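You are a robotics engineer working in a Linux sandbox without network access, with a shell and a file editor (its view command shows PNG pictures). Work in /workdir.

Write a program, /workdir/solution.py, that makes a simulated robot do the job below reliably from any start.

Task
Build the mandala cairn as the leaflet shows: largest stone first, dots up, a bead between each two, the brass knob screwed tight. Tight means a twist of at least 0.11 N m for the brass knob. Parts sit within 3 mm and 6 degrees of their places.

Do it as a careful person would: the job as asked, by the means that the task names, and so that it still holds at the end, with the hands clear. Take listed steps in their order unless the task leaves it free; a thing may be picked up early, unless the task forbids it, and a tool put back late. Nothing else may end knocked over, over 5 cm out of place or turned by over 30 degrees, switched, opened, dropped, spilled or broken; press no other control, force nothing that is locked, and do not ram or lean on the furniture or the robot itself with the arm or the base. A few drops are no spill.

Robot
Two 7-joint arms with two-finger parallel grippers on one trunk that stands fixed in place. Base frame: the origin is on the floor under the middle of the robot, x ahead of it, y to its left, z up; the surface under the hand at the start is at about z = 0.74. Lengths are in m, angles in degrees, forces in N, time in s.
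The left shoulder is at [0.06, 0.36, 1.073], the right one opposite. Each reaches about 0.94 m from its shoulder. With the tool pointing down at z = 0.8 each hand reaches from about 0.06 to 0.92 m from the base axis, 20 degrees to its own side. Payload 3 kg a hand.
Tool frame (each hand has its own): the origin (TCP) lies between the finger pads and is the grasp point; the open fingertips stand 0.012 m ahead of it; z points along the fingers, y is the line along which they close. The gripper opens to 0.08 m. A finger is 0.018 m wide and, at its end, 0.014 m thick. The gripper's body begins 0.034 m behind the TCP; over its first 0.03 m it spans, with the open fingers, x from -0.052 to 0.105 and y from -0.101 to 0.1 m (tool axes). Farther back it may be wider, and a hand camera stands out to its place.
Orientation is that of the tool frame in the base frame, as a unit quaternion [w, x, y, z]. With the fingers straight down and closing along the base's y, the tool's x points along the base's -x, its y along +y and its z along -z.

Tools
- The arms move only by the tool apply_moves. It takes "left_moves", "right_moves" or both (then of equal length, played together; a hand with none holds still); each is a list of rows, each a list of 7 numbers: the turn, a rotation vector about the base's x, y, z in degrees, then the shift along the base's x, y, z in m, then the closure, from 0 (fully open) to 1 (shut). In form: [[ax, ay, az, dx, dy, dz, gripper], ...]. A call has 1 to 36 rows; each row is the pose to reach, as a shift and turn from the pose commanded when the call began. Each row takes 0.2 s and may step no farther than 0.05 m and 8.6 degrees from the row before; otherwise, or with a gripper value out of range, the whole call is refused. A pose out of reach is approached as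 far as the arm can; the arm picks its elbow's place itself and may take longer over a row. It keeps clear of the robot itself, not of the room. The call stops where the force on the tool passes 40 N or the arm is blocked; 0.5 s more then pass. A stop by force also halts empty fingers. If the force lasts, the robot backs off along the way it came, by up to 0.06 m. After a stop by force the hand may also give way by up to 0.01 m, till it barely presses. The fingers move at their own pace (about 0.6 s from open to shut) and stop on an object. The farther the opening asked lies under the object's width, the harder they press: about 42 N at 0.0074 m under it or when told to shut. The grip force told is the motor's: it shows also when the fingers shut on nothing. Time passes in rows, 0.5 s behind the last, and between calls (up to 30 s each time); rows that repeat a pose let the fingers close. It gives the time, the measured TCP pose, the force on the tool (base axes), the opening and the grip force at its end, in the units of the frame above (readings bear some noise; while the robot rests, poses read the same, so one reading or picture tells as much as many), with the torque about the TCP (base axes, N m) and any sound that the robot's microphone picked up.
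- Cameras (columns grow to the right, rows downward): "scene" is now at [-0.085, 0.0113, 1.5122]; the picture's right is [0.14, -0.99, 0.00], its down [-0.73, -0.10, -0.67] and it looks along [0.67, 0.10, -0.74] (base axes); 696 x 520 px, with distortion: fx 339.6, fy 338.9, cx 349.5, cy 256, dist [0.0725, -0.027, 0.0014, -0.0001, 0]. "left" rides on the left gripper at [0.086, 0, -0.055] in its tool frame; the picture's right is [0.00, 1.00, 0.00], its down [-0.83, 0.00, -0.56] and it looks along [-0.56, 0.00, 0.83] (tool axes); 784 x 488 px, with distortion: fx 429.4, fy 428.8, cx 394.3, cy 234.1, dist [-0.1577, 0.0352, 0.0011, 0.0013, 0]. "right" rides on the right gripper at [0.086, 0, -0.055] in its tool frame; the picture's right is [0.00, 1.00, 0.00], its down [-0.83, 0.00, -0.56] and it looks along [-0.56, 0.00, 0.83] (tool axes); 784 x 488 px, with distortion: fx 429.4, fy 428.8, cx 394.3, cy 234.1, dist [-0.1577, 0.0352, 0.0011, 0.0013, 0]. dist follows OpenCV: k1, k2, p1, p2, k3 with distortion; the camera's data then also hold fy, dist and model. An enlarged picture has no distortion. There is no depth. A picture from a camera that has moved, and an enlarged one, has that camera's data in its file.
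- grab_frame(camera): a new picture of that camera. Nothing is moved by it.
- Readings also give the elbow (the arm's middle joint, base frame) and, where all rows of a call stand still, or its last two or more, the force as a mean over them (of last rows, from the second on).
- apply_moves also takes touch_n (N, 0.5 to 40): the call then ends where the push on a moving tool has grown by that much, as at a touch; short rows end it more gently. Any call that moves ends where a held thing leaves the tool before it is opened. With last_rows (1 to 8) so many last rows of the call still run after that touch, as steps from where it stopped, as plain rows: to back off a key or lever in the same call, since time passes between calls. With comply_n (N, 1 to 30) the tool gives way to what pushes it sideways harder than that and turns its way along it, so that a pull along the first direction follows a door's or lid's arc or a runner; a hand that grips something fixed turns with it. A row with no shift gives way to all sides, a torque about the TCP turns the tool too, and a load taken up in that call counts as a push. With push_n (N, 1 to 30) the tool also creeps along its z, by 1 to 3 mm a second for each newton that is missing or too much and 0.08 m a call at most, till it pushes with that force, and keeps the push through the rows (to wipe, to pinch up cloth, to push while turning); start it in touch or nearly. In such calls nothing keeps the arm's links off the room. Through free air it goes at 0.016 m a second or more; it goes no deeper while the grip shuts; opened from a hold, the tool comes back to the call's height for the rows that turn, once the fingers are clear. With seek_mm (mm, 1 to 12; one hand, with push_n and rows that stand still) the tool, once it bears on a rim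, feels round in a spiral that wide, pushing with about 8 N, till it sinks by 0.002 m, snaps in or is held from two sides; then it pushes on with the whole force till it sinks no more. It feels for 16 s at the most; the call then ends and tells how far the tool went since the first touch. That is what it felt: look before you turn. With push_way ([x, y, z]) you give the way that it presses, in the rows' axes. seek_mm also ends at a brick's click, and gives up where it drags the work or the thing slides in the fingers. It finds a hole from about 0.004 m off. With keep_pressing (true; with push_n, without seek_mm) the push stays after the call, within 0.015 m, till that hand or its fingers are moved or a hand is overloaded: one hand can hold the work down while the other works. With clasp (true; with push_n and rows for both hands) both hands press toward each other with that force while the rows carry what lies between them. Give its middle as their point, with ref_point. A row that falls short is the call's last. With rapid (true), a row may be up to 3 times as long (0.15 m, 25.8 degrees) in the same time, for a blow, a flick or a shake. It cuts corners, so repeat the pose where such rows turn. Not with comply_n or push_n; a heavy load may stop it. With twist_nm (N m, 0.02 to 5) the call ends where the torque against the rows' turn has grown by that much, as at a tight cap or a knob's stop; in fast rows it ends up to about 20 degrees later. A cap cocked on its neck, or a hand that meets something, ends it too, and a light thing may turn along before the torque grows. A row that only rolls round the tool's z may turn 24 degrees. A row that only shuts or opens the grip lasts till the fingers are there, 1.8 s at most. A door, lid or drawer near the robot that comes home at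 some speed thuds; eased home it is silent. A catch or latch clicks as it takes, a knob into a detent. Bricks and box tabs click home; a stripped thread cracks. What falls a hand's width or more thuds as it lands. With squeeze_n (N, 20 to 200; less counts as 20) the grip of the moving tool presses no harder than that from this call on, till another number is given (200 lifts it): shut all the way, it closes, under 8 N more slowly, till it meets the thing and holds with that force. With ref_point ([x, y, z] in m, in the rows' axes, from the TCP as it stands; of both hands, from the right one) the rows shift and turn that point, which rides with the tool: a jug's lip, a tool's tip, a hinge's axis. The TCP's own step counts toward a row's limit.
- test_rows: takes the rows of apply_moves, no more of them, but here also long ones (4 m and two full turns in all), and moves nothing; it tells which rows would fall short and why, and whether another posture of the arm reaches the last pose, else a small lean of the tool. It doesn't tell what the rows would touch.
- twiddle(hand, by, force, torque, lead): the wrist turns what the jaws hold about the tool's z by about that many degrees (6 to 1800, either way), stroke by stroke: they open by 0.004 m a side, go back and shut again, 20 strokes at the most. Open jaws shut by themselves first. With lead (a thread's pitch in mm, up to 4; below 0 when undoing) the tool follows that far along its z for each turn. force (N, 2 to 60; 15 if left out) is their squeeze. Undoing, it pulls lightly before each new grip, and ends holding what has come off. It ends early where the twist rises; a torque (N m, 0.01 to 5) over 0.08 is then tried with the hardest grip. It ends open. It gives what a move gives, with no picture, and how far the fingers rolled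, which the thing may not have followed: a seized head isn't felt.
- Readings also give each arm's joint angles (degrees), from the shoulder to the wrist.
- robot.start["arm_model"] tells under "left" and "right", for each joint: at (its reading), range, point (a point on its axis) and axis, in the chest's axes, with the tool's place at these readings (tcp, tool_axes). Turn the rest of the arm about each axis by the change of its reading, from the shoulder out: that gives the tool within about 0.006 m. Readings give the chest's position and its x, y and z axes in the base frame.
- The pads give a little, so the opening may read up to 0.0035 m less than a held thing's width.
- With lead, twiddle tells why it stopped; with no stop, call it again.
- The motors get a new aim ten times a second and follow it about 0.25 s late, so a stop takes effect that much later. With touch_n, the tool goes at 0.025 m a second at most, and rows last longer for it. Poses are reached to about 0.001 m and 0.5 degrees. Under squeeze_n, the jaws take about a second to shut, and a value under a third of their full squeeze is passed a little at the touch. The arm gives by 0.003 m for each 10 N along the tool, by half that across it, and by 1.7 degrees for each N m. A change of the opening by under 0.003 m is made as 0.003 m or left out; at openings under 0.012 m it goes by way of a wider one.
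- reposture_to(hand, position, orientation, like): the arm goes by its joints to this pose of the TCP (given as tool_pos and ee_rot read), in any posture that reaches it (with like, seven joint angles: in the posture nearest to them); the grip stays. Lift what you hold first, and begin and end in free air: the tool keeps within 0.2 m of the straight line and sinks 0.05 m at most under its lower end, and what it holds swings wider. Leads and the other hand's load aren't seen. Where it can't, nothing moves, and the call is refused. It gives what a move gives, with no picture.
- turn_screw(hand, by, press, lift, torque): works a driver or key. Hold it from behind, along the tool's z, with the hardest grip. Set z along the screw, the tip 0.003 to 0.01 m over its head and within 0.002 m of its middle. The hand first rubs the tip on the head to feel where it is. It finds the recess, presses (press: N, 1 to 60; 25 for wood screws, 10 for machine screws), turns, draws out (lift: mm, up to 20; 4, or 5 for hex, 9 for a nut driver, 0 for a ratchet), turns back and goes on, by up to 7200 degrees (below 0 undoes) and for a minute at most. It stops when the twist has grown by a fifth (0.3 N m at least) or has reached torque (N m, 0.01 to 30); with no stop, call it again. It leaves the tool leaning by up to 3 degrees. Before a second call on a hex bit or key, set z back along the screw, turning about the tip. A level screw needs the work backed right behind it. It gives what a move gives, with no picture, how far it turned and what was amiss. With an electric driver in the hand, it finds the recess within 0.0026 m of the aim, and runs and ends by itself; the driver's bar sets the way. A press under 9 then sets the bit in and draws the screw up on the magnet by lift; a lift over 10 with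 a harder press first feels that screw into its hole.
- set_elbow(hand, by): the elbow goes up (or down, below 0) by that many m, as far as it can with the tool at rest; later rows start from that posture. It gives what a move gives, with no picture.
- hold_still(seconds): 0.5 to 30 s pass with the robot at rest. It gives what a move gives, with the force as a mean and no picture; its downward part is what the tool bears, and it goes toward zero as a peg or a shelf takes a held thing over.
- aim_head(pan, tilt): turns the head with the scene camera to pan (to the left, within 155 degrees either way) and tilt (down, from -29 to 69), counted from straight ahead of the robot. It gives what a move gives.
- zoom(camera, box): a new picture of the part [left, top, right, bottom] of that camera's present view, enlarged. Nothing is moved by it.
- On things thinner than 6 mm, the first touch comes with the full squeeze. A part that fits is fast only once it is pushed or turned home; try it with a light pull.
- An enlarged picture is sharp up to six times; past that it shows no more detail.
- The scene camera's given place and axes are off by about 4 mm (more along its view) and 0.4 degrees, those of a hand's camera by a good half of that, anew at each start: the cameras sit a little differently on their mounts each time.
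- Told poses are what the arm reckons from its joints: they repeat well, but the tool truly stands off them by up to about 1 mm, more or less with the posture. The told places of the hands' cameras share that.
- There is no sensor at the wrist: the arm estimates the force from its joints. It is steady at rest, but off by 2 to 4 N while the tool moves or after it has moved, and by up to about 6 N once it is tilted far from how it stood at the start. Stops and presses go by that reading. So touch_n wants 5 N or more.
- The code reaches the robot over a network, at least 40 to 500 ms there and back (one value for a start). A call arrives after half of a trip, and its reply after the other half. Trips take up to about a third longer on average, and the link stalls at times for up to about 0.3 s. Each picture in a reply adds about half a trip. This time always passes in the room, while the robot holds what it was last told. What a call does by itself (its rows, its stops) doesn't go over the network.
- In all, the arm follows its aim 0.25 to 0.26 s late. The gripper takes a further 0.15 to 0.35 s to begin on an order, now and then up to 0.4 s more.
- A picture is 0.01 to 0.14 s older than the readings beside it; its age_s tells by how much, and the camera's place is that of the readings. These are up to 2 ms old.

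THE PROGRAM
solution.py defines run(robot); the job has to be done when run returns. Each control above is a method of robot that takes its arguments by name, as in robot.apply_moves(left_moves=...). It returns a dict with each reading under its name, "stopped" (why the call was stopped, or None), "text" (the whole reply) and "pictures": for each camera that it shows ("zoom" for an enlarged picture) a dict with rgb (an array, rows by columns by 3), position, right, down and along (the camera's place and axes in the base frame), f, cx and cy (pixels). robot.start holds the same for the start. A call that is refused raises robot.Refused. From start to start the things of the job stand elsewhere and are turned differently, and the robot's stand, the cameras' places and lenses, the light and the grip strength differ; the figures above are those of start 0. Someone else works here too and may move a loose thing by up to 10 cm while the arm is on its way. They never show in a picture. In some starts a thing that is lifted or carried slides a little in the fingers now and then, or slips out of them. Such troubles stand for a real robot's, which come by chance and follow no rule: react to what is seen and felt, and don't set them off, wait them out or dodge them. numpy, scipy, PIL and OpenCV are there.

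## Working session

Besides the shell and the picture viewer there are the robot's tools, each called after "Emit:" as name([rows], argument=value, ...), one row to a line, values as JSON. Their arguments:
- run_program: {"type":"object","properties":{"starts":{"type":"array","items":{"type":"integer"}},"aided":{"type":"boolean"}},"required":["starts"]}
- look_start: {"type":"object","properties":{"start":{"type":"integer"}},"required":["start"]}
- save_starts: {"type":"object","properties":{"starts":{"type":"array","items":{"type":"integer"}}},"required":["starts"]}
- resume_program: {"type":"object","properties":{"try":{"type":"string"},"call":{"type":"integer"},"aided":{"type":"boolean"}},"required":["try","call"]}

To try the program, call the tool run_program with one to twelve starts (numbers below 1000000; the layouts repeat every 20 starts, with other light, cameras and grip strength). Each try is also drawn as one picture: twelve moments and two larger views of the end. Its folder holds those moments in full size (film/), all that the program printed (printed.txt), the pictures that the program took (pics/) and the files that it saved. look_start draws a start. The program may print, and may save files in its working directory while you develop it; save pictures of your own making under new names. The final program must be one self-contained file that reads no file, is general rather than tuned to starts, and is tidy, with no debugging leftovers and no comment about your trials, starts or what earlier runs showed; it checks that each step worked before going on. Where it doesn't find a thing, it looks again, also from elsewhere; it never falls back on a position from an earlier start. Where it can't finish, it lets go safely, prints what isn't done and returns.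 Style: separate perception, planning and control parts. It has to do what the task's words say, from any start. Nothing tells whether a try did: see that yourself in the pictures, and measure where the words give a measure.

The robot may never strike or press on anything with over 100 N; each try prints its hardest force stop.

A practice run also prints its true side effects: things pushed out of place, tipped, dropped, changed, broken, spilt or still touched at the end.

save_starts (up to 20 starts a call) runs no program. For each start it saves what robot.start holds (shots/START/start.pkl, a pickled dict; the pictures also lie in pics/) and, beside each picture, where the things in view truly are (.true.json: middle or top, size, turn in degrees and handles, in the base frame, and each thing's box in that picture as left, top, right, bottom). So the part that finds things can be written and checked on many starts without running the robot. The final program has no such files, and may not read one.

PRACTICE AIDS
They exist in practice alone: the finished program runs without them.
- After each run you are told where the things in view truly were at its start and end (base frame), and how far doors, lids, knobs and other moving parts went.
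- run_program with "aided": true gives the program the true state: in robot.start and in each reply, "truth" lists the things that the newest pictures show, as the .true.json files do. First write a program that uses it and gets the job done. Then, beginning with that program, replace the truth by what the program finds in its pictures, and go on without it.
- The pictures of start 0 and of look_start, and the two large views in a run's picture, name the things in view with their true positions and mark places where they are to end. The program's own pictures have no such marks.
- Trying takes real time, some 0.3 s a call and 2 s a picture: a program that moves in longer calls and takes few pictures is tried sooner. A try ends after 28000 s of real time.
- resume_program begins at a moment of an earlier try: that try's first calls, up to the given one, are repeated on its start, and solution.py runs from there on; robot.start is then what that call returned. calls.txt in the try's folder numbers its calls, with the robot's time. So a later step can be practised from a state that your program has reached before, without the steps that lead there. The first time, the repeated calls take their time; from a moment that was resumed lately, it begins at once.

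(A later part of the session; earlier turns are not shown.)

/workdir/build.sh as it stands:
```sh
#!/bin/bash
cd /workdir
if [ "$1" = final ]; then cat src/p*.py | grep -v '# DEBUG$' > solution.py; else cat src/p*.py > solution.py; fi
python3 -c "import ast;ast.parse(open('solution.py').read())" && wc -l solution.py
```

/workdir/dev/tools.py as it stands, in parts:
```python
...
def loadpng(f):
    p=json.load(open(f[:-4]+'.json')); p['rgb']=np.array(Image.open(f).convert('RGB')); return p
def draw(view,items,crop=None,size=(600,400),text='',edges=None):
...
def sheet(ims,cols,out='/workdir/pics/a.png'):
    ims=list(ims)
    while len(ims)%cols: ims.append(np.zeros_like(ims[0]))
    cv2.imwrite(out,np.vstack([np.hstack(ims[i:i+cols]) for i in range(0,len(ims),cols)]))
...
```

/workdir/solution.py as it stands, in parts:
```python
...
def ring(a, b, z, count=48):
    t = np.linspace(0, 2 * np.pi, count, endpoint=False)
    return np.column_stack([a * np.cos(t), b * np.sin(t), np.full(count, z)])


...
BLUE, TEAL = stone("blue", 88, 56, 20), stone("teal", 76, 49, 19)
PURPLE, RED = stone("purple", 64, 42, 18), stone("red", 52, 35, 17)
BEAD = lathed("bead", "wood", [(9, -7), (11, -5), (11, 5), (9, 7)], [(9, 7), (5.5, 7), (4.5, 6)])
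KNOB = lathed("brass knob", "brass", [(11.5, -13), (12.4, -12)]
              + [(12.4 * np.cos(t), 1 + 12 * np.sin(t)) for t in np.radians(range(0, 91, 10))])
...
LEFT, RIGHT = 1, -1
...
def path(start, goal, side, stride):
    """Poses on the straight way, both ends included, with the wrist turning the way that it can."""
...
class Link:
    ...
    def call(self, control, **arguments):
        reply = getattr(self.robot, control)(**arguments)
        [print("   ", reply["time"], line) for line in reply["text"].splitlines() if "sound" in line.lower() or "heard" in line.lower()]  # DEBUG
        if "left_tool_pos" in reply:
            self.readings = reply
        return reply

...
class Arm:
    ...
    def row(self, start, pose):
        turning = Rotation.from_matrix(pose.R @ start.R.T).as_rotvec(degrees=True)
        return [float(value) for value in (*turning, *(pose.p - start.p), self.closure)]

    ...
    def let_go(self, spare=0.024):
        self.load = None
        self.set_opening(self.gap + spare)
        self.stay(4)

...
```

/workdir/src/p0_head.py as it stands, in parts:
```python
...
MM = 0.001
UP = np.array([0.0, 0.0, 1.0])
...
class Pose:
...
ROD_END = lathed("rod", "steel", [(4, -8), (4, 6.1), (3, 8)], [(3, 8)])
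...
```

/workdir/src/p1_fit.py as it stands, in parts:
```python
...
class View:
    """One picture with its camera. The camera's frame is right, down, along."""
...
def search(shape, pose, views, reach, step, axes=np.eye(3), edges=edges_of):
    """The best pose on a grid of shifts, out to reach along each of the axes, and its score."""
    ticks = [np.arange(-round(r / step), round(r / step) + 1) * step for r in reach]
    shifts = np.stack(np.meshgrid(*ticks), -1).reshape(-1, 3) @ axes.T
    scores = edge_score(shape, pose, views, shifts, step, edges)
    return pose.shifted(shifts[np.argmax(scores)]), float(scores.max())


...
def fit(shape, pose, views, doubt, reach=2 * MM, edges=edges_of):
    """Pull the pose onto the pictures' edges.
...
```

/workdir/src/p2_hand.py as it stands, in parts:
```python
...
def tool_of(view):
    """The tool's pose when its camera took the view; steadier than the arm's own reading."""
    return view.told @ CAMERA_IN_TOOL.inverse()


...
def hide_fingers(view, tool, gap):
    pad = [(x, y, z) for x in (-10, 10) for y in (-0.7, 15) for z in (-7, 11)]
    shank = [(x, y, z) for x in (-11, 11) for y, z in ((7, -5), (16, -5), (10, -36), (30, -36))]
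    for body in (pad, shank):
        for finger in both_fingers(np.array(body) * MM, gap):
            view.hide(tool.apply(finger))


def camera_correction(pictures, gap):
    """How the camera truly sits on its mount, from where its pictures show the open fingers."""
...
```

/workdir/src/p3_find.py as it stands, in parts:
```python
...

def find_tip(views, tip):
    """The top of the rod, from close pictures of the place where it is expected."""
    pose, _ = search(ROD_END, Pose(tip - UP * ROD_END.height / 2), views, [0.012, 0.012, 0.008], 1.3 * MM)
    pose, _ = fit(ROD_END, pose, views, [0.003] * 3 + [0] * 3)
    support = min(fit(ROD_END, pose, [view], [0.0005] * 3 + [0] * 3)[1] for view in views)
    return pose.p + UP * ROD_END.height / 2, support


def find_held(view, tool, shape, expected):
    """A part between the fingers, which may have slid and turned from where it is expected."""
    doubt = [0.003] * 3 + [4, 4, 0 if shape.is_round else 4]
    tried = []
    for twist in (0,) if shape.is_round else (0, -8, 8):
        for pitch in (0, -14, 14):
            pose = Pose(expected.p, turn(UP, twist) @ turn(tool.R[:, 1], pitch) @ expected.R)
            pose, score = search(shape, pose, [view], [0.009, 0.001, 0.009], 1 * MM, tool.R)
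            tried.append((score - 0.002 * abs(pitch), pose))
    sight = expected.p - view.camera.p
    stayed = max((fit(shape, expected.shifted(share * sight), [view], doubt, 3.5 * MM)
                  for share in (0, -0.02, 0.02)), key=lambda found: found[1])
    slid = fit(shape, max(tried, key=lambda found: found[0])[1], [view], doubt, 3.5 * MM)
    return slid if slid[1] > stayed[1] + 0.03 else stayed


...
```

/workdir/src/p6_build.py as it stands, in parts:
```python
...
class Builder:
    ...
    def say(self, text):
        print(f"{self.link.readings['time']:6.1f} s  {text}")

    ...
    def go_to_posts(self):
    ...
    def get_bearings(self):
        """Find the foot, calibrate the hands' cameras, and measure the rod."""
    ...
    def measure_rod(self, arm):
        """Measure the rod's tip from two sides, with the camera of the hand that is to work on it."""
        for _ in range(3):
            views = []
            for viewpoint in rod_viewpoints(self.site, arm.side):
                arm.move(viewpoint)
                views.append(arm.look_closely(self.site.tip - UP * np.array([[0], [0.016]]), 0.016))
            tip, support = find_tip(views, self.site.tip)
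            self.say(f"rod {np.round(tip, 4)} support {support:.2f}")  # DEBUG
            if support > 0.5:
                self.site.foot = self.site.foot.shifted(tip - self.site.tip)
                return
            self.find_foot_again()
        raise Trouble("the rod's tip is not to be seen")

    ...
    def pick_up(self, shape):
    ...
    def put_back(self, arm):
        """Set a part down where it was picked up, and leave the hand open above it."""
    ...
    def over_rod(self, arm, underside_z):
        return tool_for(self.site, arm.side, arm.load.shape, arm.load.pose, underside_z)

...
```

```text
   twiddle 30 0.17 the twist at the wrist rose to the torque asked for | time: 521.1 fingers rolled: 17.0 strokes: 2 stopped: the twist at the wrist rose to the torque asked for [ 0.6639 -0.04    0.9094]
 524.6 s  seated brass knob [-0.   0.7 -0.9] yaw -0.0 support 0.94
 528.2 s  the cairn is built and the knob is tight

start 31: the program ran to its end; ended at 526 s after 222 calls; force stops 0; side effects: none; picture: runs/014_start31/film.png
truly, at the start (base frame, m): drilled blue stone middle [0.553, 0.199, 0.759], turned -15.0 degrees; wooden bead middle [0.653, 0.199, 0.756], turned -90.0 degrees; drilled teal stone middle [0.643, -0.271, 0.758], turned 10.0 degrees; wooden bead middle [0.643, -0.189, 0.756], turned -126.0 degrees; drilled purple stone middle [0.643, 0.289, 0.758], turned 5.0 degrees; wooden bead middle [0.543, 0.289, 0.756], turned -90.0 degrees; drilled red stone middle [0.572, -0.195, 0.757], turned 168.0 degrees; brass knob middle [0.554, -0.266, 0.762], turned 115.0 degrees; cairn foot middle [0.613, 0.009, 0.827], turned -90.0 degrees; cairn work board middle [0.593, 0.009, 0.744], turned -90.0 degrees; cairn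 leaflet middle [0.901, -0.03, 0.873], turned -84.0 degrees
truly, at the end (base frame, m): drilled blue stone middle [0.613, 0.009, 0.787], turned -90.0 degrees; wooden bead middle [0.613, 0.009, 0.869], turned -125.0 degrees; drilled teal stone middle [0.613, 0.009, 0.82], turned 89.0 degrees; wooden bead middle [0.614, 0.009, 0.837], turned -100.0 degrees; drilled purple stone middle [0.613, 0.009, 0.853], turned -92.0 degrees; drilled red stone middle [0.613, 0.009, 0.884], turned -90.0 degrees; brass knob middle [0.613, 0.009, 0.905], turned 143.0 degrees; cairn foot middle [0.613, 0.009, 0.827], turned -90.0 degrees; cairn work board middle [0.593, 0.009, 0.744], turned -90.0 degrees
0.1 8.2] at [0.6127 0.0089 0.8699] yaw -0.0 abs -0.7 tilt 0.5 support 0.82 gap 0.0211
 193.7 s  seated bead [-0.6  1.   1.1] yaw 0.0 support 0.87
 193.7 s  the bead is on the rod
 196.9 s  take red stone [ 0.571 -0.196  0.758] -10 with right yaw -10 opening 0.059 width 0.035 room 0.017
 212.5 s  rod [0.6126 0.0097 0.906 ] support 0.97
 214.2 s  held red stone [0.3 0.  7.3] at [0.6123 0.0102 0.9334] yaw -0.2 abs 3.9 tilt 0.8 support 0.90 gap 0.0344
 218.4 s  in [0.6122 0.0096 0.8926] short -0.0008 None F [1.3, 0.5, -0.7]
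 218.4 s  held red stone [0.4 0.  7.3] at [0.6124 0.0093 0.8853] yaw -0.1 abs 4.6 tilt 1.1 support 0.84 gap 0.0344
 223.1 s  seated red stone [ 0.3  0.3 -2. ] yaw 3.8 support 0.92
 223.1 s  the red stone is on the rod
 226.2 s  take brass knob [ 0.553 -0.266  0.762] -1 with right yaw 60 opening 0.049 width 0.025 room 0.152
    239.3 heard: thud
 239.3 s  the brass knob slipped out of the fingers
 242.3 s  seated brass knob [-0.1 -0.2 -3.2] yaw -0.0 support 0.28
 242.3 s  the brass knob is not on the rod
 245.4 s  take brass knob [ 0.567 -0.073  0.762] -0 with right yaw 60 opening 0.049 width 0.025 room 0.004
 260.3 s  rod [0.6127 0.0097 0.9071] support 0.88
 262.1 s  held brass knob [-0.1  0.   2.6] at [0.6123 0.0103 0.9389] yaw 0.0 abs 0.3 tilt 1.5 support 1.00 gap 0.0245
 266.2 s  knob in [0.6126 0.0098 0.9158] depth 0.0069 None F [-0.2, -0.7, 3.7]
 276.9 s  seated brass knob [ 0.2  0.2 -1. ] yaw 0.0 support 0.94
 276.9 s  the brass knob is on the rod
   twiddle 720 0.06 None | time: 350.0 fingers rolled: 519.0 strokes: 10 [0.6124 0.0099 0.9129]
   twiddle 720 0.06 None | time: 399.1 fingers rolled: 720.0 strokes: 5 [0.6129 0.0088 0.911 ]
   twiddle 720 0.06 None | time: 466.4 fingers rolled: 720.0 strokes: 7 [0.6127 0.0091 0.9104]
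   twiddle 720 0.06 the twist at the wrist rose to the torque asked for | time: 493.4 fingers rolled: 89.0 strokes: 3 stopped: the twist at the wrist rose to the torque asked for [0.6126 0.0092 0.9144]
   twiddle 60 0.15 the twist at the wrist rose to the torque asked for | time: 506.6 fingers rolled: 12.0 strokes: 2 stopped: the twist at the wrist rose to the torque asked for [0.6125 0.0093 0.9098]
   twiddle 30 0.17 the twist at the wrist rose to the torque asked for | time: 518.6 fingers rolled: 1.0 strokes: 2 stopped: the twist at the wrist rose to the torque asked for [0.6125 0.0093 0.9097]
 522.8 s  seated brass knob [ 0.   0.5 -2.2] yaw 0.0 support 0.97
 525.9 s  the cairn is built and the knob is tight

start 35: the program ran to its end; ended at 949 s after 379 calls; force stops 0; side effects: none; picture: runs/014_start35/film.png
truly, at the start (base frame, m): drilled blue stone middle [0.653, 0.099, 0.759], turned -15.0 degrees; wooden bead middle [0.739, 0.091, 0.756], turned 140.0 degrees; drilled teal stone middle [0.743, -0.371, 0.758], turned 10.0 degrees; wooden bead middle [0.753, -0.281, 0.756], turned -90.0 degrees; drilled purple stone middle [0.743, 0.189, 0.758], turned 5.0 degrees; wooden bead middle [0.643, 0.189, 0.756], turned -90.0 degrees; drilled red stone middle [0.643, -0.287, 0.757], turned -82.0 degrees; brass knob middle [0.643, -0.371, 0.762], turned -90.0 degrees; cairn foot middle [0.713, -0.091, 0.827], turned -90.0 degrees; cairn work board middle [0.693, -0.091, 0.744], turned -90.0 degrees
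truly, at the end (base frame, m): drilled blue stone middle [0.713, -0.091, 0.787], turned -90.0 degrees; wooden bead middle [0.712, -0.091, 0.869], turned 108.0 degrees; drilled teal stone middle [0.712, -0.091, 0.82], turned 88.0 degrees; wooden bead middle [0.712, -0.091, 0.837], turned -63.0 degrees; drilled purple stone middle [0.712, -0.091, 0.853], turned -91.0 degrees; drilled red stone middle [0.712, -0.091, 0.884], turned -89.0 degrees; brass knob middle [0.712, -0.091, 0.905], turned -60.0 degrees; cairn foot middle [0.712, -0.091, 0.827], turned -90.0 degrees; cairn work board middle [0.693, -0.091, 0.744], turned -90.0 degrees
one [ 0.643 -0.285  0.757] 96 with right yaw 96 opening 0.059 width 0.035 room 0.062
 603.6 s  rod [ 0.7128 -0.0901  0.9065] support 0.96
 606.4 s  held red stone [ 0.6 -0.1  7.7] at [ 0.7128 -0.0901  0.9335] yaw 0.4 abs 4.4 tilt 1.6 support 0.88 gap 0.0339
 612.1 s  in [ 0.713  -0.0903  0.8936] short 0.0002 None F [-0.1, -0.3, 0.5]
 612.1 s  held red stone [ 0.8 -0.   7.6] at [ 0.7131 -0.0907  0.8862] yaw 0.4 abs 3.9 tilt 0.5 support 0.80 gap 0.0339
 619.2 s  seated red stone [ 0.7  1.2 -0. ] yaw 3.2 support 0.84
 619.2 s  the red stone is on the rod
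 623.5 s  take brass knob [ 0.644 -0.37   0.762] -0 with right yaw 60 opening 0.049 width 0.025 room 0.182
 644.1 s  rod [ 0.7128 -0.0905  0.9068] support 0.85
 647.0 s  held brass knob [ 0.2 -0.   2.6] at [ 0.7115 -0.0898  0.9392] yaw 0.0 abs -0.1 tilt 1.1 support 1.00 gap 0.0243
 651.9 s  knob in [ 0.7137 -0.0903  0.9206] depth 0.0018 stopped in row 7 (right hand): the force on the tool changed by as much as was asked; the commanded pose now lies on the row's line, as far along as the tool got F [-1.0, -0.7, 0.9]
 651.9 s  the knob caught on the rod
 657.2 s  rod [ 0.7128 -0.0905  0.9069] support 0.84
 660.7 s  held brass knob [ 0.1 -0.1  2.7] at [ 0.7131 -0.0889  0.9386] yaw 0.0 abs -0.1 tilt 1.1 support 1.00 gap 0.0243
 666.7 s  knob in [ 0.7125 -0.0907  0.9168] depth 0.0058 None F [0.8, 0.8, 5.7]
 679.5 s  seated brass knob [-0.2  0.5 -1.6] yaw -0.0 support 0.93
 679.5 s  the brass knob is on the rod
   twiddle 720 0.06 None | time: 759.3 fingers rolled: 600.0 strokes: 9 [ 0.7126 -0.0913  0.912 ]
   twiddle 720 0.06 None | time: 823.0 fingers rolled: 720.0 strokes: 6 [ 0.7131 -0.0912  0.9116]
   twiddle 720 0.06 None | time: 893.3 fingers rolled: 720.0 strokes: 7 [ 0.7133 -0.0909  0.9111]
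   twiddle 720 0.06 the twist at the wrist rose to the torque asked for | time: 908.7 fingers rolled: 2.0 strokes: 2 stopped: the twist at the wrist rose to the torque asked for [ 0.7129 -0.0911  0.9138]
   twiddle 60 0.15 the twist at the wrist rose to the torque asked for | time: 923.8 fingers rolled: 2.0 strokes: 2 stopped: the twist at the wrist rose to the torque asked for [ 0.7133 -0.0908  0.9096]
   twiddle 30 0.17 the twist at the wrist rose to the torque asked for | time: 938.7 fingers rolled: 11.0 strokes: 2 stopped: the twist at the wrist rose to the torque asked for [ 0.7133 -0.091   0.9097]
 944.0 s  seated brass knob [-0.6  1.3 -1.8] yaw -0.0 support 0.94
 948.4 s  the cairn is built and the knob is tight

start 39: the program ran to its end; ended at 497 s after 207 calls; force stops 0; side effects: none; picture: runs/014_start39/film.png
truly, at the start (base frame, m): drilled blue stone middle [0.603, 0.099, 0.759], turned -15.0 degrees; wooden bead middle [0.703, 0.099, 0.756], turned -90.0 degrees; drilled teal stone middle [0.709, -0.353, 0.758], turned 149.0 degrees; wooden bead middle [0.703, -0.281, 0.756], turned -90.0 degrees; drilled purple stone middle [0.693, 0.189, 0.758], turned 5.0 degrees; wooden bead middle [0.593, 0.189, 0.756], turned -90.0 degrees; drilled red stone middle [0.603, -0.281, 0.757], turned -10.0 degrees; brass knob middle [0.593, -0.371, 0.762], turned -90.0 degrees; cairn foot middle [0.663, -0.091, 0.827], turned -90.0 degrees; cairn work board middle [0.643, -0.091, 0.744], turned -90.0 degrees
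truly, at the end (base frame, m): drilled blue stone middle [0.664, -0.091, 0.787], turned -90.0 degrees; wooden bead middle [0.663, -0.091, 0.869], turned -121.0 degrees; drilled teal stone middle [0.663, -0.091, 0.82], turned -89.0 degrees; wooden bead middle [0.663, -0.091, 0.837], turned -60.0 degrees; drilled purple stone middle [0.663, -0.091, 0.853], turned -90.0 degrees; drilled red stone middle [0.663, -0.092, 0.884], turned 90.0 degrees; brass knob middle [0.663, -0.091, 0.905], turned -73.0 degrees; cairn foot middle [0.663, -0.091, 0.827], turned -90.0 degrees; cairn work board middle [0.643, -0.091, 0.744], turned -90.0 degrees
[1.6 0.1 8.9] at [ 0.6635 -0.0894  0.9314] yaw 0.0 abs -0.6 tilt 0.4 support 0.91 gap 0.0211
 208.0 s  in [ 0.6641 -0.0925  0.879 ] short -0.0004 None F [-0.3, -0.3, 0.5]
 208.0 s  held bead [1.7 0.1 8.8] at [ 0.6639 -0.0911  0.8699] yaw -0.0 abs 0.9 tilt 0.9 support 0.85 gap 0.0211
 212.9 s  seated bead [0.6 1.3 0.6] yaw 0.0 support 0.91
 212.9 s  the bead is on the rod
 216.2 s  take red stone [ 0.603 -0.281  0.758] -8 with right yaw -8 opening 0.059 width 0.035 room 0.035
 232.2 s  rod [ 0.6626 -0.0897  0.9063] support 0.97
 234.2 s  held red stone [0.4 0.  7.9] at [ 0.662  -0.0899  0.933 ] yaw 0.0 abs 4.0 tilt 0.9 support 0.82 gap 0.034
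 238.5 s  in [ 0.6627 -0.0894  0.8941] short -0.0002 None F [2.0, 0.6, -0.9]
 238.5 s  held red stone [ 0.6 -0.   7.9] at [ 0.6628 -0.0901  0.8865] yaw -0.3 abs 3.6 tilt 0.8 support 0.81 gap 0.034
 243.1 s  seated red stone [-0.9  1.  -1.6] yaw 2.8 support 0.83
 243.1 s  the red stone is on the rod
 246.3 s  take brass knob [ 0.593 -0.37   0.762] -1 with right yaw 60 opening 0.049 width 0.025 room 0.160
 262.4 s  rod [ 0.6629 -0.0899  0.9067] support 0.82
 264.4 s  held brass knob [ 1.2 -0.   2.5] at [ 0.6628 -0.09    0.9384] yaw 0.0 abs -0.1 tilt 0.9 support 0.98 gap 0.0244
 268.4 s  knob in [ 0.6627 -0.0888  0.9167] depth 0.0055 stopped in row 9 (right hand): the force on the tool changed by as much as was asked; the commanded pose now lies on the row's line, as far along as the tool got F [-0.2, 0.5, -0.6]
 279.1 s  seated brass knob [ 0.   0.9 -2.1] yaw 0.0 support 0.91
 279.1 s  the brass knob is on the rod
   twiddle 720 0.06 None | time: 341.2 fingers rolled: 711.0 strokes: 7 [ 0.6627 -0.0906  0.9115]
   twiddle 720 0.06 None | time: 400.5 fingers rolled: 720.0 strokes: 5 [ 0.663  -0.0908  0.9115]
   twiddle 720 0.06 the twist at the wrist rose to the torque asked for | time: 465.8 fingers rolled: 622.0 strokes: 6 stopped: the twist at the wrist rose to the torque asked for [ 0.6629 -0.0908  0.9113]
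   twiddle 60 0.15 the twist at the wrist rose to the torque asked for | time: 479.0 fingers rolled: 2.0 strokes: 2 stopped: the twist at the wrist rose to the torque asked for [ 0.6633 -0.0901  0.9098]
   twiddle 30 0.17 the twist at the wrist rose to the torque asked for | time: 490.8 fingers rolled: 0.0 strokes: 2 stopped: the twist at the wrist rose to the torque asked for [ 0.6633 -0.0901  0.9099]
 493.7 s  seated brass knob [-0.1  0.9 -1.9] yaw 0.0 support 0.89
 496.9 s  the cairn is built and the knob is tight
```

```bash
cd /workdir; grep -v -E " (held|rod|in|seated|take|knob in|foot) |on the rod$|twiddle" runs/014_start*/printed.txt | grep -v start46 | cut -c10-200; grep -h "not on the rod\|caught" runs/014_start*/printed.txt | wc -l; echo; head -60 runs/014_start46/printed.txt | cut -c1-170 | tail -38
```

```text
start20/printed.txt: 543.5 s  the cairn is built and the knob is tight
start21/printed.txt: 168.1 s  the purple stone slipped out of the fingers
start21/printed.txt: 584.9 s  the cairn is built and the knob is tight
start23/printed.txt: 498.9 s  the cairn is built and the knob is tight
start24/printed.txt: 116.7 s  the bead is no longer where it lay
start24/printed.txt: 517.7 s  the cairn is built and the knob is tight
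start25/printed.txt:  49.0 s  the bead is no longer where it lay
start25/printed.txt: 539.0 s  the cairn is built and the knob is tight
start27/printed.txt:    42.0 heard: thud
start27/printed.txt:  93.4 s  the teal stone is no longer where it lay
start27/printed.txt: 547.3 s  the cairn is built and the knob is tight
start29/printed.txt:  93.6 s  the teal stone slipped out of the fingers
start29/printed.txt: 107.5 s  the teal stone is no longer where it lay
start29/printed.txt: 600.1 s  the cairn is built and the knob is tight
start30/printed.txt: 128.9 s  the bead is no longer where it lay
start30/printed.txt: 528.2 s  the cairn is built and the knob is tight
start31/printed.txt:    239.3 heard: thud
start31/printed.txt: 239.3 s  the brass knob slipped out of the fingers
start31/printed.txt: 525.9 s  the cairn is built and the knob is tight
start35/printed.txt: 288.4 s  the rod's tip is not to be seen
start35/printed.txt: 383.3 s  the rod's tip is not to be seen
start35/printed.txt: 477.2 s  the rod's tip is not to be seen
start35/printed.txt: 948.4 s  the cairn is built and the knob is tight
start39/printed.txt: 496.9 s  the cairn is built and the knob is tight
8

 115.6 s  the teal stone is on the rod
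 119.0 s  take bead [ 0.755 -0.231  0.756] 0 with right yaw 60 opening 0.046 width 0.022 room 0.023
 135.5 s  rod [ 0.7124 -0.0404  0.9063] support 0.97
 137.5 s  held bead [1.2 0.  9. ] at [ 0.7117 -0.0415  0.9317] yaw -0.0 abs 0.2 tilt 0.0 support 0.99 gap 0.0212
 143.1 s  in [ 0.7133 -0.0391  0.8762] short 0.0009 None F [1.5, -1.1, -0.7]
 143.1 s  held bead [1.2 0.  9. ] at [ 0.713  -0.0401  0.8669] yaw -0.0 abs 0.8 tilt 0.2 support 0.80 gap 0.0212
 148.4 s  seated bead [0.7 0.9 0. ] yaw 0.0 support 0.93
 148.4 s  the bead is on the rod
 151.8 s  take purple stone [0.742 0.239 0.758] 5 with left yaw 5 opening 0.066 width 0.042 room 0.033
 169.8 s  rod [ 0.724  -0.0326  0.8967] support 0.28
 169.8 s  the foot is not where it was
 186.1 s  rod [ 0.7243 -0.0326  0.8959] support 0.38
 186.1 s  the foot is not where it was
 202.6 s  rod [ 0.7225 -0.0326  0.8998] support 0.40
 202.6 s  the foot is not where it was
 210.8 s  the rod's tip is not to be seen
 223.0 s  take purple stone [0.743 0.24  0.757] 5 with left yaw 5 opening 0.066 width 0.042 room 0.033
 240.8 s  rod [ 0.7242 -0.0325  0.8961] support 0.31
 240.8 s  the foot is not where it was
 257.0 s  rod [ 0.7248 -0.0326  0.8964] support 0.33
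 257.0 s  the foot is not where it was
 273.6 s  rod [ 0.7239 -0.0332  0.896 ] support 0.29
 273.6 s  the foot is not where it was
 283.4 s  the rod's tip is not to be seen
 296.0 s  take purple stone [0.743 0.239 0.756] 5 with left yaw 5 opening 0.066 width 0.042 room 0.033
 314.3 s  rod [ 0.7239 -0.0336  0.8959] support 0.27
 314.3 s  the foot is not where it was
 329.2 s  rod [ 0.7242 -0.0329  0.8959] support 0.34
 329.2 s  the foot is not where it was
 345.5 s  rod [ 0.7244 -0.0326  0.8959] support 0.35
 345.5 s  the foot is not where it was
 355.1 s  the rod's tip is not to be seen
 367.5 s  take purple stone [0.743 0.239 0.757] 5 with left yaw 5 opening 0.066 width 0.042 room 0.033
 385.6 s  rod [ 0.7224 -0.0332  0.8998] support 0.39
 385.6 s  the foot is not where it was
 400.4 s  rod [ 0.7241 -0.0326  0.8963] support 0.35
 400.4 s  the foot is not where it was
 415.2 s  rod [ 0.7241 -0.0325  0.8952] support 0.38
```

```bash
cd /workdir; grep -E " rod \[|caught|foot|short|not " runs/014_start35/printed.txt | cut -c1-150 | head -70; for c in blue teal purple red; do echo $c $(grep -h "seated $c" runs/01[34]_start*/printed.txt | sed 's/.*yaw \([-0-9.]*\) support \(.*\)/\1/'); done
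```

```text
  13.8 s  rod [ 0.7115 -0.0925  0.9062] support 0.95
  18.3 s  foot [ 0.7115 -0.0925  0.7632] 92.0 close (array([ 0.7132, -0.0919,  0.7621]), 89.6817387892791)
  44.5 s  rod [ 0.7118 -0.0919  0.9067] support 0.97
  55.9 s  in [ 0.7123 -0.0917  0.876 ] short 0.0003 None F [0.1, -0.3, -1.3]
  89.1 s  rod [ 0.7116 -0.092   0.9067] support 0.96
 100.4 s  in [ 0.7122 -0.0918  0.8759] short 0.0002 None F [-0.7, -0.5, -0.9]
 131.8 s  rod [ 0.7127 -0.0904  0.9073] support 0.96
 140.1 s  in [ 0.7135 -0.0895  0.9047] short 0.0284 stopped in row 10 (right hand): the force on the tool changed by as much as was asked; the command
 140.1 s  the teal stone caught on the rod
 145.7 s  rod [ 0.7129 -0.0903  0.9067] support 0.96
 155.3 s  in [ 0.7131 -0.0894  0.8757] short 0.0000 None F [-0.5, -0.4, -0.6]
 186.7 s  rod [ 0.7128 -0.0905  0.9071] support 0.94
 196.3 s  in [ 0.7133 -0.0906  0.876 ] short -0.0001 None F [0.4, -0.9, 1.4]
 232.8 s  rod [ 0.7219 -0.0918  0.9004] support 0.48
 232.8 s  the foot is not where it was
 255.0 s  rod [ 0.7226 -0.0922  0.8987] support 0.34
 255.0 s  the foot is not where it was
 277.0 s  rod [ 0.7218 -0.0923  0.8975] support 0.33
 277.0 s  the foot is not where it was
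 288.4 s  the rod's tip is not to be seen
 327.6 s  rod [ 0.7215 -0.0915  0.8986] support 0.36
 327.6 s  the foot is not where it was
 349.8 s  rod [ 0.7224 -0.0922  0.8981] support 0.43
 349.8 s  the foot is not where it was
 371.9 s  rod [ 0.7225 -0.0921  0.8982] support 0.32
 371.9 s  the foot is not where it was
 383.3 s  the rod's tip is not to be seen
 421.7 s  rod [ 0.7223 -0.0925  0.8979] support 0.35
 421.7 s  the foot is not where it was
 443.8 s  rod [ 0.7213 -0.0915  0.898 ] support 0.45
 443.8 s  the foot is not where it was
 465.8 s  rod [ 0.7216 -0.0914  0.8988] support 0.47
 465.8 s  the foot is not where it was
 477.2 s  the rod's tip is not to be seen
 516.1 s  rod [ 0.7121 -0.0921  0.9066] support 0.93
 527.4 s  in [ 0.7123 -0.091   0.8752] short -0.0004 None F [0.8, 0.1, 0.0]
 560.5 s  rod [ 0.7122 -0.0922  0.9062] support 0.96
 571.6 s  in [ 0.7122 -0.0917  0.8788] short -0.0002 None F [1.1, -0.7, 0.0]
 603.6 s  rod [ 0.7128 -0.0901  0.9065] support 0.96
 612.1 s  in [ 0.713  -0.0903  0.8936] short 0.0002 None F [-0.1, -0.3, 0.5]
 644.1 s  rod [ 0.7128 -0.0905  0.9068] support 0.85
 651.9 s  the knob caught on the rod
 657.2 s  rod [ 0.7128 -0.0905  0.9069] support 0.84
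blue 0.2 -0.4 2.6 0.1 0.0 0.1 0.5 2.8 -0.0 0.6 0.2 0.4 0.3 0.1 0.1
teal -0.5 0.5 0.3 -0.0 0.6 -0.2 0.5 -0.4 0.2 -11.5 0.5 0.6 0.6 -0.1 1.2 0.9
purple 1.7 2.5 1.8 2.2 -5.3 1.8 2.0 2.2 1.9 1.8 2.2 2.2 1.8 2.4 1.5
red 2.1 1.9 2.5 2.6 3.1 2.7 2.9 3.6 4.0 3.2 3.1 3.8 3.2 2.8
```

```bash
cd /workdir; ls runs/014_start46/pics | grep png | sed -n '38,48p' | tr '\n' ' '; cat > dev/t16.py <<'E'
exec(open('/workdir/dev/tools.py').read())
def corr_of(R):
    return {'left':camera_correction([loadpng(R+'000_left.png'),loadpng(R+'002_left.png')],0.0802)[0],'right':camera_correction([loadpng(R+'000_right.png'),loadpng(R+'003_right.png')],0.0802)[0]}
def rod_pairs(R,tip):
    hand='left'; out=[]; prev=None
    for f in sorted(glob.glob(R+'*.png')):
        if 'left' in f: hand='left'
        if 'right' in f: hand='right'
        if 'zoom' not in f: continue
        j=json.load(open(f[:-4]+'.json')); j['rgb']=np.zeros((4,4,3),np.uint8); t=tool_of(View(j))
        if np.linalg.norm((t.p-tip)[:2])>0.03 and t.p[2]>0.9:
            if prev: out.append((hand,prev,f)); prev=None
            else: prev=f
    return out
if __name__=='__main__':
  ims=[]
  for s,tip in((46,[0.7125,-0.041,0.9063]),(35,[0.712,-0.092,0.9063])):
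    R=f'/workdir/runs/014_start{s}/pics/'; C=corr_of(R); tip=np.array(tip)
    P=rod_pairs(R,tip)
    h,a,b=P[5 if s==46 else 6]
    vs=[]
    for f in(a,b):
        v=View(loadpng(f),C[h]); hide_fingers(v,tool_of(v),0.0413); vs.append(v)
    t,sup=find_tip(vs,tip); print(a,t,sup)
    for v in vs: ims.append(draw(v,[(ROD_END,Pose(t-UP*0.008)),(ROD_END,Pose(tip-UP*0.008))],None,(700,436),'rod %.2f'%sup))
  sheet(ims,2)
E
python3 dev/t16.py
```

```text
119_zoom.png 120_right.png 124_right.png 127_left.png 130_left.png 137_zoom.png 139_zoom.png 143_scene.png 145_scene.png 147_left.png 148_right.png /workdir/runs/014_start46/pics/137_zoom.png [ 0.7239 -0.0329  0.8968] 0.2894736842105263
/workdir/runs/014_start35/pics/151_zoom.png [ 0.7121 -0.0921  0.9068] 0.9583333333333334
```

View /workdir/pics/a.png

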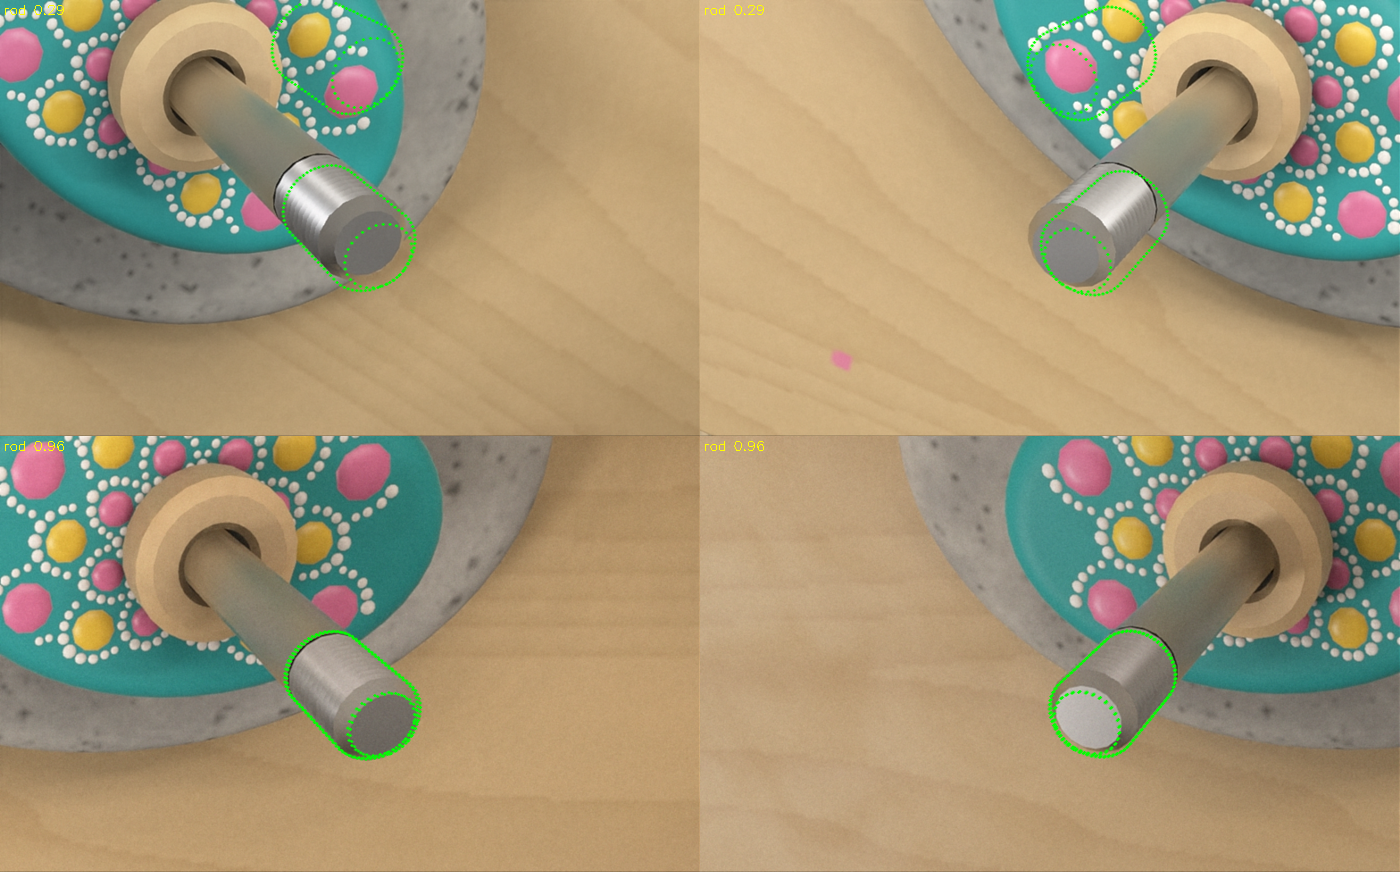

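```bash
cd /workdir; python3 - <<'E'
f='src/p3_find.py'; s=open(f).read()
a=s.index("def find_tip("); b=s.index("def find_held(")
s=s[:a]+'''def find_tip(views, tip):
    """The top of the rod, from close pictures of the place where it is expected.

    Near places get a fit of their own, since a stone's dots outscore the rod in a wide search.
    """
    found, expected = [], Pose(tip - UP * ROD_END.height / 2)
    for reach in (0.003, 0.007, 0.012):
        pose, _ = search(ROD_END, expected, views, [reach, reach, 0.7 * reach], 1.3 * MM)
        pose, _ = fit(ROD_END, pose, views, [0.003] * 3 + [0] * 3)
        support = min(fit(ROD_END, pose, [view], [0.0005] * 3 + [0] * 3)[1] for view in views)
        found.append((pose.p + UP * ROD_END.height / 2, support))
    return max(found, key=lambda result: result[1])


'''+s[b:]
open(f,'w').write(s)
E
cat > dev/t17.py <<'E'
__name__='x'; exec(open('/workdir/dev/t16.py').read())
import re
rng=np.random.default_rng(0)
for s in (46,35,20,27,39):
    R=f'/workdir/runs/014_start{s}/pics/'; C=corr_of(R)
    tip=np.array(re.findall(r'-?\d+\.\d+',open(f'/workdir/runs/014_start{s}/printed.txt').readline())[1:4],float)
    out=[]
    for h,a,b in rod_pairs(R,tip)[:14]:
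        vs=[]
        for f in(a,b):
            v=View(loadpng(f),C[h]); hide_fingers(v,tool_of(v),0.04); vs.append(v)
        t,sup=find_tip(vs,tip+rng.normal(0,0.0015,3)); out.append('%.1f/%.2f'%(np.linalg.norm(t-tip)*1000,sup))
    print(s,' '.join(out))
E
time python3 dev/t17.py
for p in "21 purple" "29 teal" "31 brass"; do set -- $p; grep -B1 -A4 "slipped" runs/014_start$1/printed.txt | cut -c1-130; done
```

```text
46 2.7/0.92 0.5/0.98 0.6/0.94 0.8/0.97 0.4/0.97 0.9/0.96 2.7/0.95 2.6/0.93 1.6/0.94 2.9/0.93 2.8/0.94 0.7/0.93 2.7/0.94 2.6/0.93
35 4.0/0.95 0.9/0.97 0.7/0.95 2.6/0.96 2.5/0.96 2.5/0.94 0.9/0.96 3.9/0.96 7.9/0.43 1.3/0.92 9.4/0.39 4.0/0.95 1.2/0.94 4.0/0.95
20 7.4/0.98 0.3/0.94 0.2/0.96 1.1/0.97 0.9/0.97 0.3/0.96 0.3/0.97 0.8/0.95 0.7/0.93
27 7.1/0.96 0.4/0.91 0.6/0.92 0.8/0.87 1.1/0.97 1.2/0.97 0.6/0.91 0.7/0.96 2.1/0.96 2.0/0.84
39 3.6/0.91 0.7/0.88 0.6/0.91 1.3/0.97 1.1/0.97 0.3/0.91 0.9/0.93 1.5/0.97 1.3/0.82
 154.7 s  take purple stone [0.626 0.285 0.759] 79 with left yaw -101 opening 0.066 width 0.042 room 0.077
 168.1 s  the purple stone slipped out of the fingers
 173.9 s  seated purple stone [ 0.9  1.3 -3.3] yaw -5.3 support 0.38
 173.9 s  the purple stone is not on the rod
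 177.4 s  take purple stone [0.625 0.284 0.759] 79 with left yaw -101 opening 0.066 width 0.042 room 0.076
 196.0 s  rod [0.6127 0.0085 0.9059] support 0.93
  81.9 s  take teal stone [ 0.694 -0.271  0.758] 10 with right yaw 10 opening 0.073 width 0.049 room 0.014
  93.6 s  the teal stone slipped out of the fingers
  99.7 s  seated teal stone [-1.8  1.2 -2.9] yaw -11.5 support 0.49
  99.7 s  the teal stone is not on the rod
 103.2 s  take teal stone [ 0.695 -0.27   0.758] 8 with right yaw 8 opening 0.073 width 0.049 room 0.013
 107.5 s  the teal stone is no longer where it lay
    239.3 heard: thud
 239.3 s  the brass knob slipped out of the fingers
 242.3 s  seated brass knob [-0.1 -0.2 -3.2] yaw -0.0 support 0.28
 242.3 s  the brass knob is not on the rod
 245.4 s  take brass knob [ 0.567 -0.073  0.762] -0 with right yaw 60 opening 0.049 width 0.025 room 0.004
 260.3 s  rod [0.6127 0.0097 0.9071] support 0.88
real	0m40.808s
user	0m38.285s
sys	0m3.439s
```

```bash
cd /workdir; awk '$2>160 && $2<172' runs/014_start21/calls.txt | tr '\n' ';'; echo;  awk '$2>86 && $2<98' runs/014_start29/calls.txt | tr '\n' ';'; echo; awk '$2>230 && $2<244' runs/014_start31/calls.txt | tr '\n' ';'; echo; grep -h "held" runs/014_start*/printed.txt | grep -v "in \[" | python3 -c "
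import sys,re
for l in sys.stdin:
    v=[float(x) for x in re.search(r'\[(.*?)\]',l)[1].split()]
    n=l.split()[3]; z={'blue':6,'teal':6.5,'purple':7,'red':7.5,'bead':9,'brass':3}[n]
    yaw=float(re.search(r'yaw (\S+)',l)[1]); tilt=float(re.search(r'tilt (\S+)',l)[1]); sup=float(re.search(r'support (\S+)',l)[1])
    if abs(v[0])>2.2 or abs(v[2]-z)>2 or abs(yaw)>1.5 or tilt>3 or sup<0.7: print(l.strip()[:150])
"
```

```text
105 160.6 s apply_moves;106 160.8 s grab_frame;107 162.2 s apply_moves;108 164.4 s apply_moves;109 166.5 s apply_moves;110 168.1 s apply_moves;111 170.0 s apply_moves;112 171.4 s apply_moves;
59 86.1 s apply_moves;60 86.3 s grab_frame;61 87.6 s apply_moves;62 89.9 s apply_moves;63 92.0 s apply_moves;64 93.6 s apply_moves;65 95.5 s apply_moves;66 96.8 s apply_moves;
174 230.3 s apply_moves;175 230.4 s grab_frame;176 231.5 s apply_moves;177 233.5 s apply_moves;178 235.7 s apply_moves;179 237.4 s apply_moves;180 239.3 s apply_moves;181 241.1 s apply_moves;182 242.3 s apply_moves;183 242.3 s grab_frame;
104.9 s  held teal stone [ 0.6 -0.  15. ] at [0.613  0.0094 0.9264] yaw -0.2 abs 0.4 tilt 0.6 support 0.75 gap 0.0484
111.1 s  held teal stone [ 0.3 -0.  15.7] at [0.6135 0.0102 0.8605] yaw -0.2 abs 1.0 tilt 1.1 support 0.89 gap 0.0484
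198.2 s  held purple stone [0.6 0.1 9.3] at [0.6128 0.0087 0.9308] yaw -0.0 abs 1.6 tilt 0.9 support 0.79 gap 0.0416
204.4 s  held purple stone [0.5 0.1 9.5] at [0.6127 0.008  0.865 ] yaw 0.1 abs 1.8 tilt 0.9 support 0.89 gap 0.0416
77.4 s  held bead [0.3 0.  9. ] at [ 0.613  -0.0419  0.8655] yaw -0.0 abs -0.4 tilt 3.3 support 0.76 gap 0.021
119.7 s  held teal stone [0.6 0.  5.9] at [0.6624 0.0087 0.9358] yaw 0.2 abs 0.9 tilt 1.1 support 0.69 gap 0.0485
270.2 s  held red stone [ 0.3 -0.  10.4] at [0.6626 0.0097 0.9306] yaw -2.5 abs 1.5 tilt 1.2 support 0.94 gap 0.0343
275.0 s  held red stone [ 0.3 -0.1 10.5] at [0.6629 0.0091 0.8865] yaw -2.7 abs 3.9 tilt 1.1 support 0.94 gap 0.0343
65.6 s  held bead [1.1 0.1 8.4] at [0.6129 0.0082 0.8668] yaw 0.0 abs 1.1 tilt 3.2 support 0.82 gap 0.0211
92.2 s  held teal stone [0.6 0.1 9.4] at [0.6121 0.0096 0.9321] yaw -0.3 abs 0.5 tilt 0.5 support 0.82 gap 0.0487
97.6 s  held teal stone [0.6 0.1 9.5] at [0.6127 0.0097 0.8663] yaw -0.1 abs 0.6 tilt 0.5 support 0.81 gap 0.0487
```

```bash
cd /workdir; python3 - <<'E'
f='src/p3_find.py'; s=open(f).read()
a=s.index("def find_tip("); b=s.index("def find_held(")
s=s[:a]+'''def find_tip(views, tip):
    """The top of the rod, if close pictures show it near the place where it is expected.

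    The search goes patch by patch, since a stone's dots outscore the rod in a wide one.
    """
    for shift in [np.zeros(3), *ring(0.007, 0.007, 0, 6), *ring(0.013, 0.013, 0, 11)]:
        pose = Pose(tip + shift - UP * ROD_END.height / 2)
        pose, _ = search(ROD_END, pose, views, [0.004, 0.004, 0.004], 1.3 * MM)
        pose, _ = fit(ROD_END, pose, views, [0.003] * 3 + [0] * 3)
        if all(fit(ROD_END, pose, [view], [0.0005] * 3 + [0] * 3)[1] > 0.65 for view in views):
            return pose.p + UP * ROD_END.height / 2
    return None


'''+s[b:]
open(f,'w').write(s)
f='src/p6_build.py'; s=open(f).read()
s=s.replace('''            tip, support = find_tip(views, self.site.tip)
            self.say(f"rod {np.round(tip, 4)} support {support:.2f}")  # DEBUG
            if support > 0.5:
''','''            tip = find_tip(views, self.site.tip)
            self.say(f"rod {tip}")  # DEBUG
            if tip is not None:
''')
open(f,'w').write(s)
s=open('dev/t17.py').read()
s=s.replace("t,sup=find_tip(vs,tip+rng.normal(0,0.0015,3)); out.append('%.1f/%.2f'%(np.linalg.norm(t-tip)*1000,sup))","t=find_tip(vs,tip+rng.normal(0,1,3)*[0.004,0.004,0.001]); out.append('None' if t is None else '%.1f'%(np.linalg.norm(t-tip)*1000))")
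open('dev/t17.py','w').write(s)
E
python3 dev/t17.py; ./build.sh; mkdir -p keep; cp solution.py keep/v2.py
cat > dev/drop.py <<'E'


def run(robot):
    import pickle
    b = Builder(robot)
    rng = np.random.default_rng(int(abs(robot.start["right_tool_pos"][0] * 1e4 + robot.start["left_tool_pos"][1] * 1e5)))
    def truth(reply):
        return [(t["name"].split()[-2][:4] + t["name"].split()[-1][:4], t["centre"], t["yaw"], t["tilt"]) for t in reply["truth"] if "cairn" not in t["name"]]
    b.get_bearings()
    b.go_to_posts()
    known = {}
    for side in (LEFT, RIGHT):
        known[side] = list(b.site.loose[side])
    n = 0
    for shapes in ((BEAD, KNOB), (RED, PURPLE, TEAL, BLUE)):
        for side in (LEFT, RIGHT):
            arm = b.arms[side]
            for part in known[side]:
                if part.shape not in shapes:
                    continue
                try:
                    b.search_for = lambda shape: (arm, part)
                    b.pick_up(part.shape)
                    poses = path(arm.tool, b.over_rod(arm, b.site.tip[2] + 0.018), side, 0.04)
                    k = int(rng.integers(0, len(poses)))
                    rows = []
                    for i, p in enumerate(poses[1:] + poses[-1:] * 2):
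                        arm.closure = 1.0 if i < k - 1 else 1 - (part.shape.width + 0.006) / 0.08
                        rows.append(arm.row(poses[0], p))
                    arm.load = None
                    r = b.link.call("apply_moves", **{arm.name + "_moves": rows})
                    print("DROP", part.shape.name, k, len(poses), r["stopped"], [l for l in r["text"].splitlines() if "heard" in l])
                    arm.let_go()
                except Trouble as t:
                    print("trouble", t)
                    b.put_back(arm)
                b.go_to_posts()
        for side in (LEFT, RIGHT):
            r = b.link.call("grab_frame", camera=b.arms[side].name)
            print("VIEW", n, side, truth(r))
            pickle.dump(dict(p=r["pictures"][b.arms[side].name], truth=r["truth"], corr=b.arms[side].correction.p, foot=b.site.foot.p, side=side), open(f"v{n}.pkl", "wb"))
            n += 1
E
cat keep/v2.py dev/drop.py | grep -v '# DEBUG$' > solution.py
```

```text
46 2.7 0.5 0.6 0.8 0.4 0.9 2.7 2.6 1.5 2.9 2.8 0.7 2.7 2.6
35 4.0 0.9 0.8 2.6 2.5 2.5 0.8 3.9 4.0 1.3 4.0 4.2 1.1 3.3
20 7.4 0.3 0.2 1.1 0.9 0.3 0.3 2.2 0.7
27 7.1 0.4 0.6 0.8 1.1 1.2 0.6 0.7 2.1 2.1
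39 3.6 0.7 0.6 1.3 1.1 0.3 1.0 1.5 1.3
1212 solution.py
```

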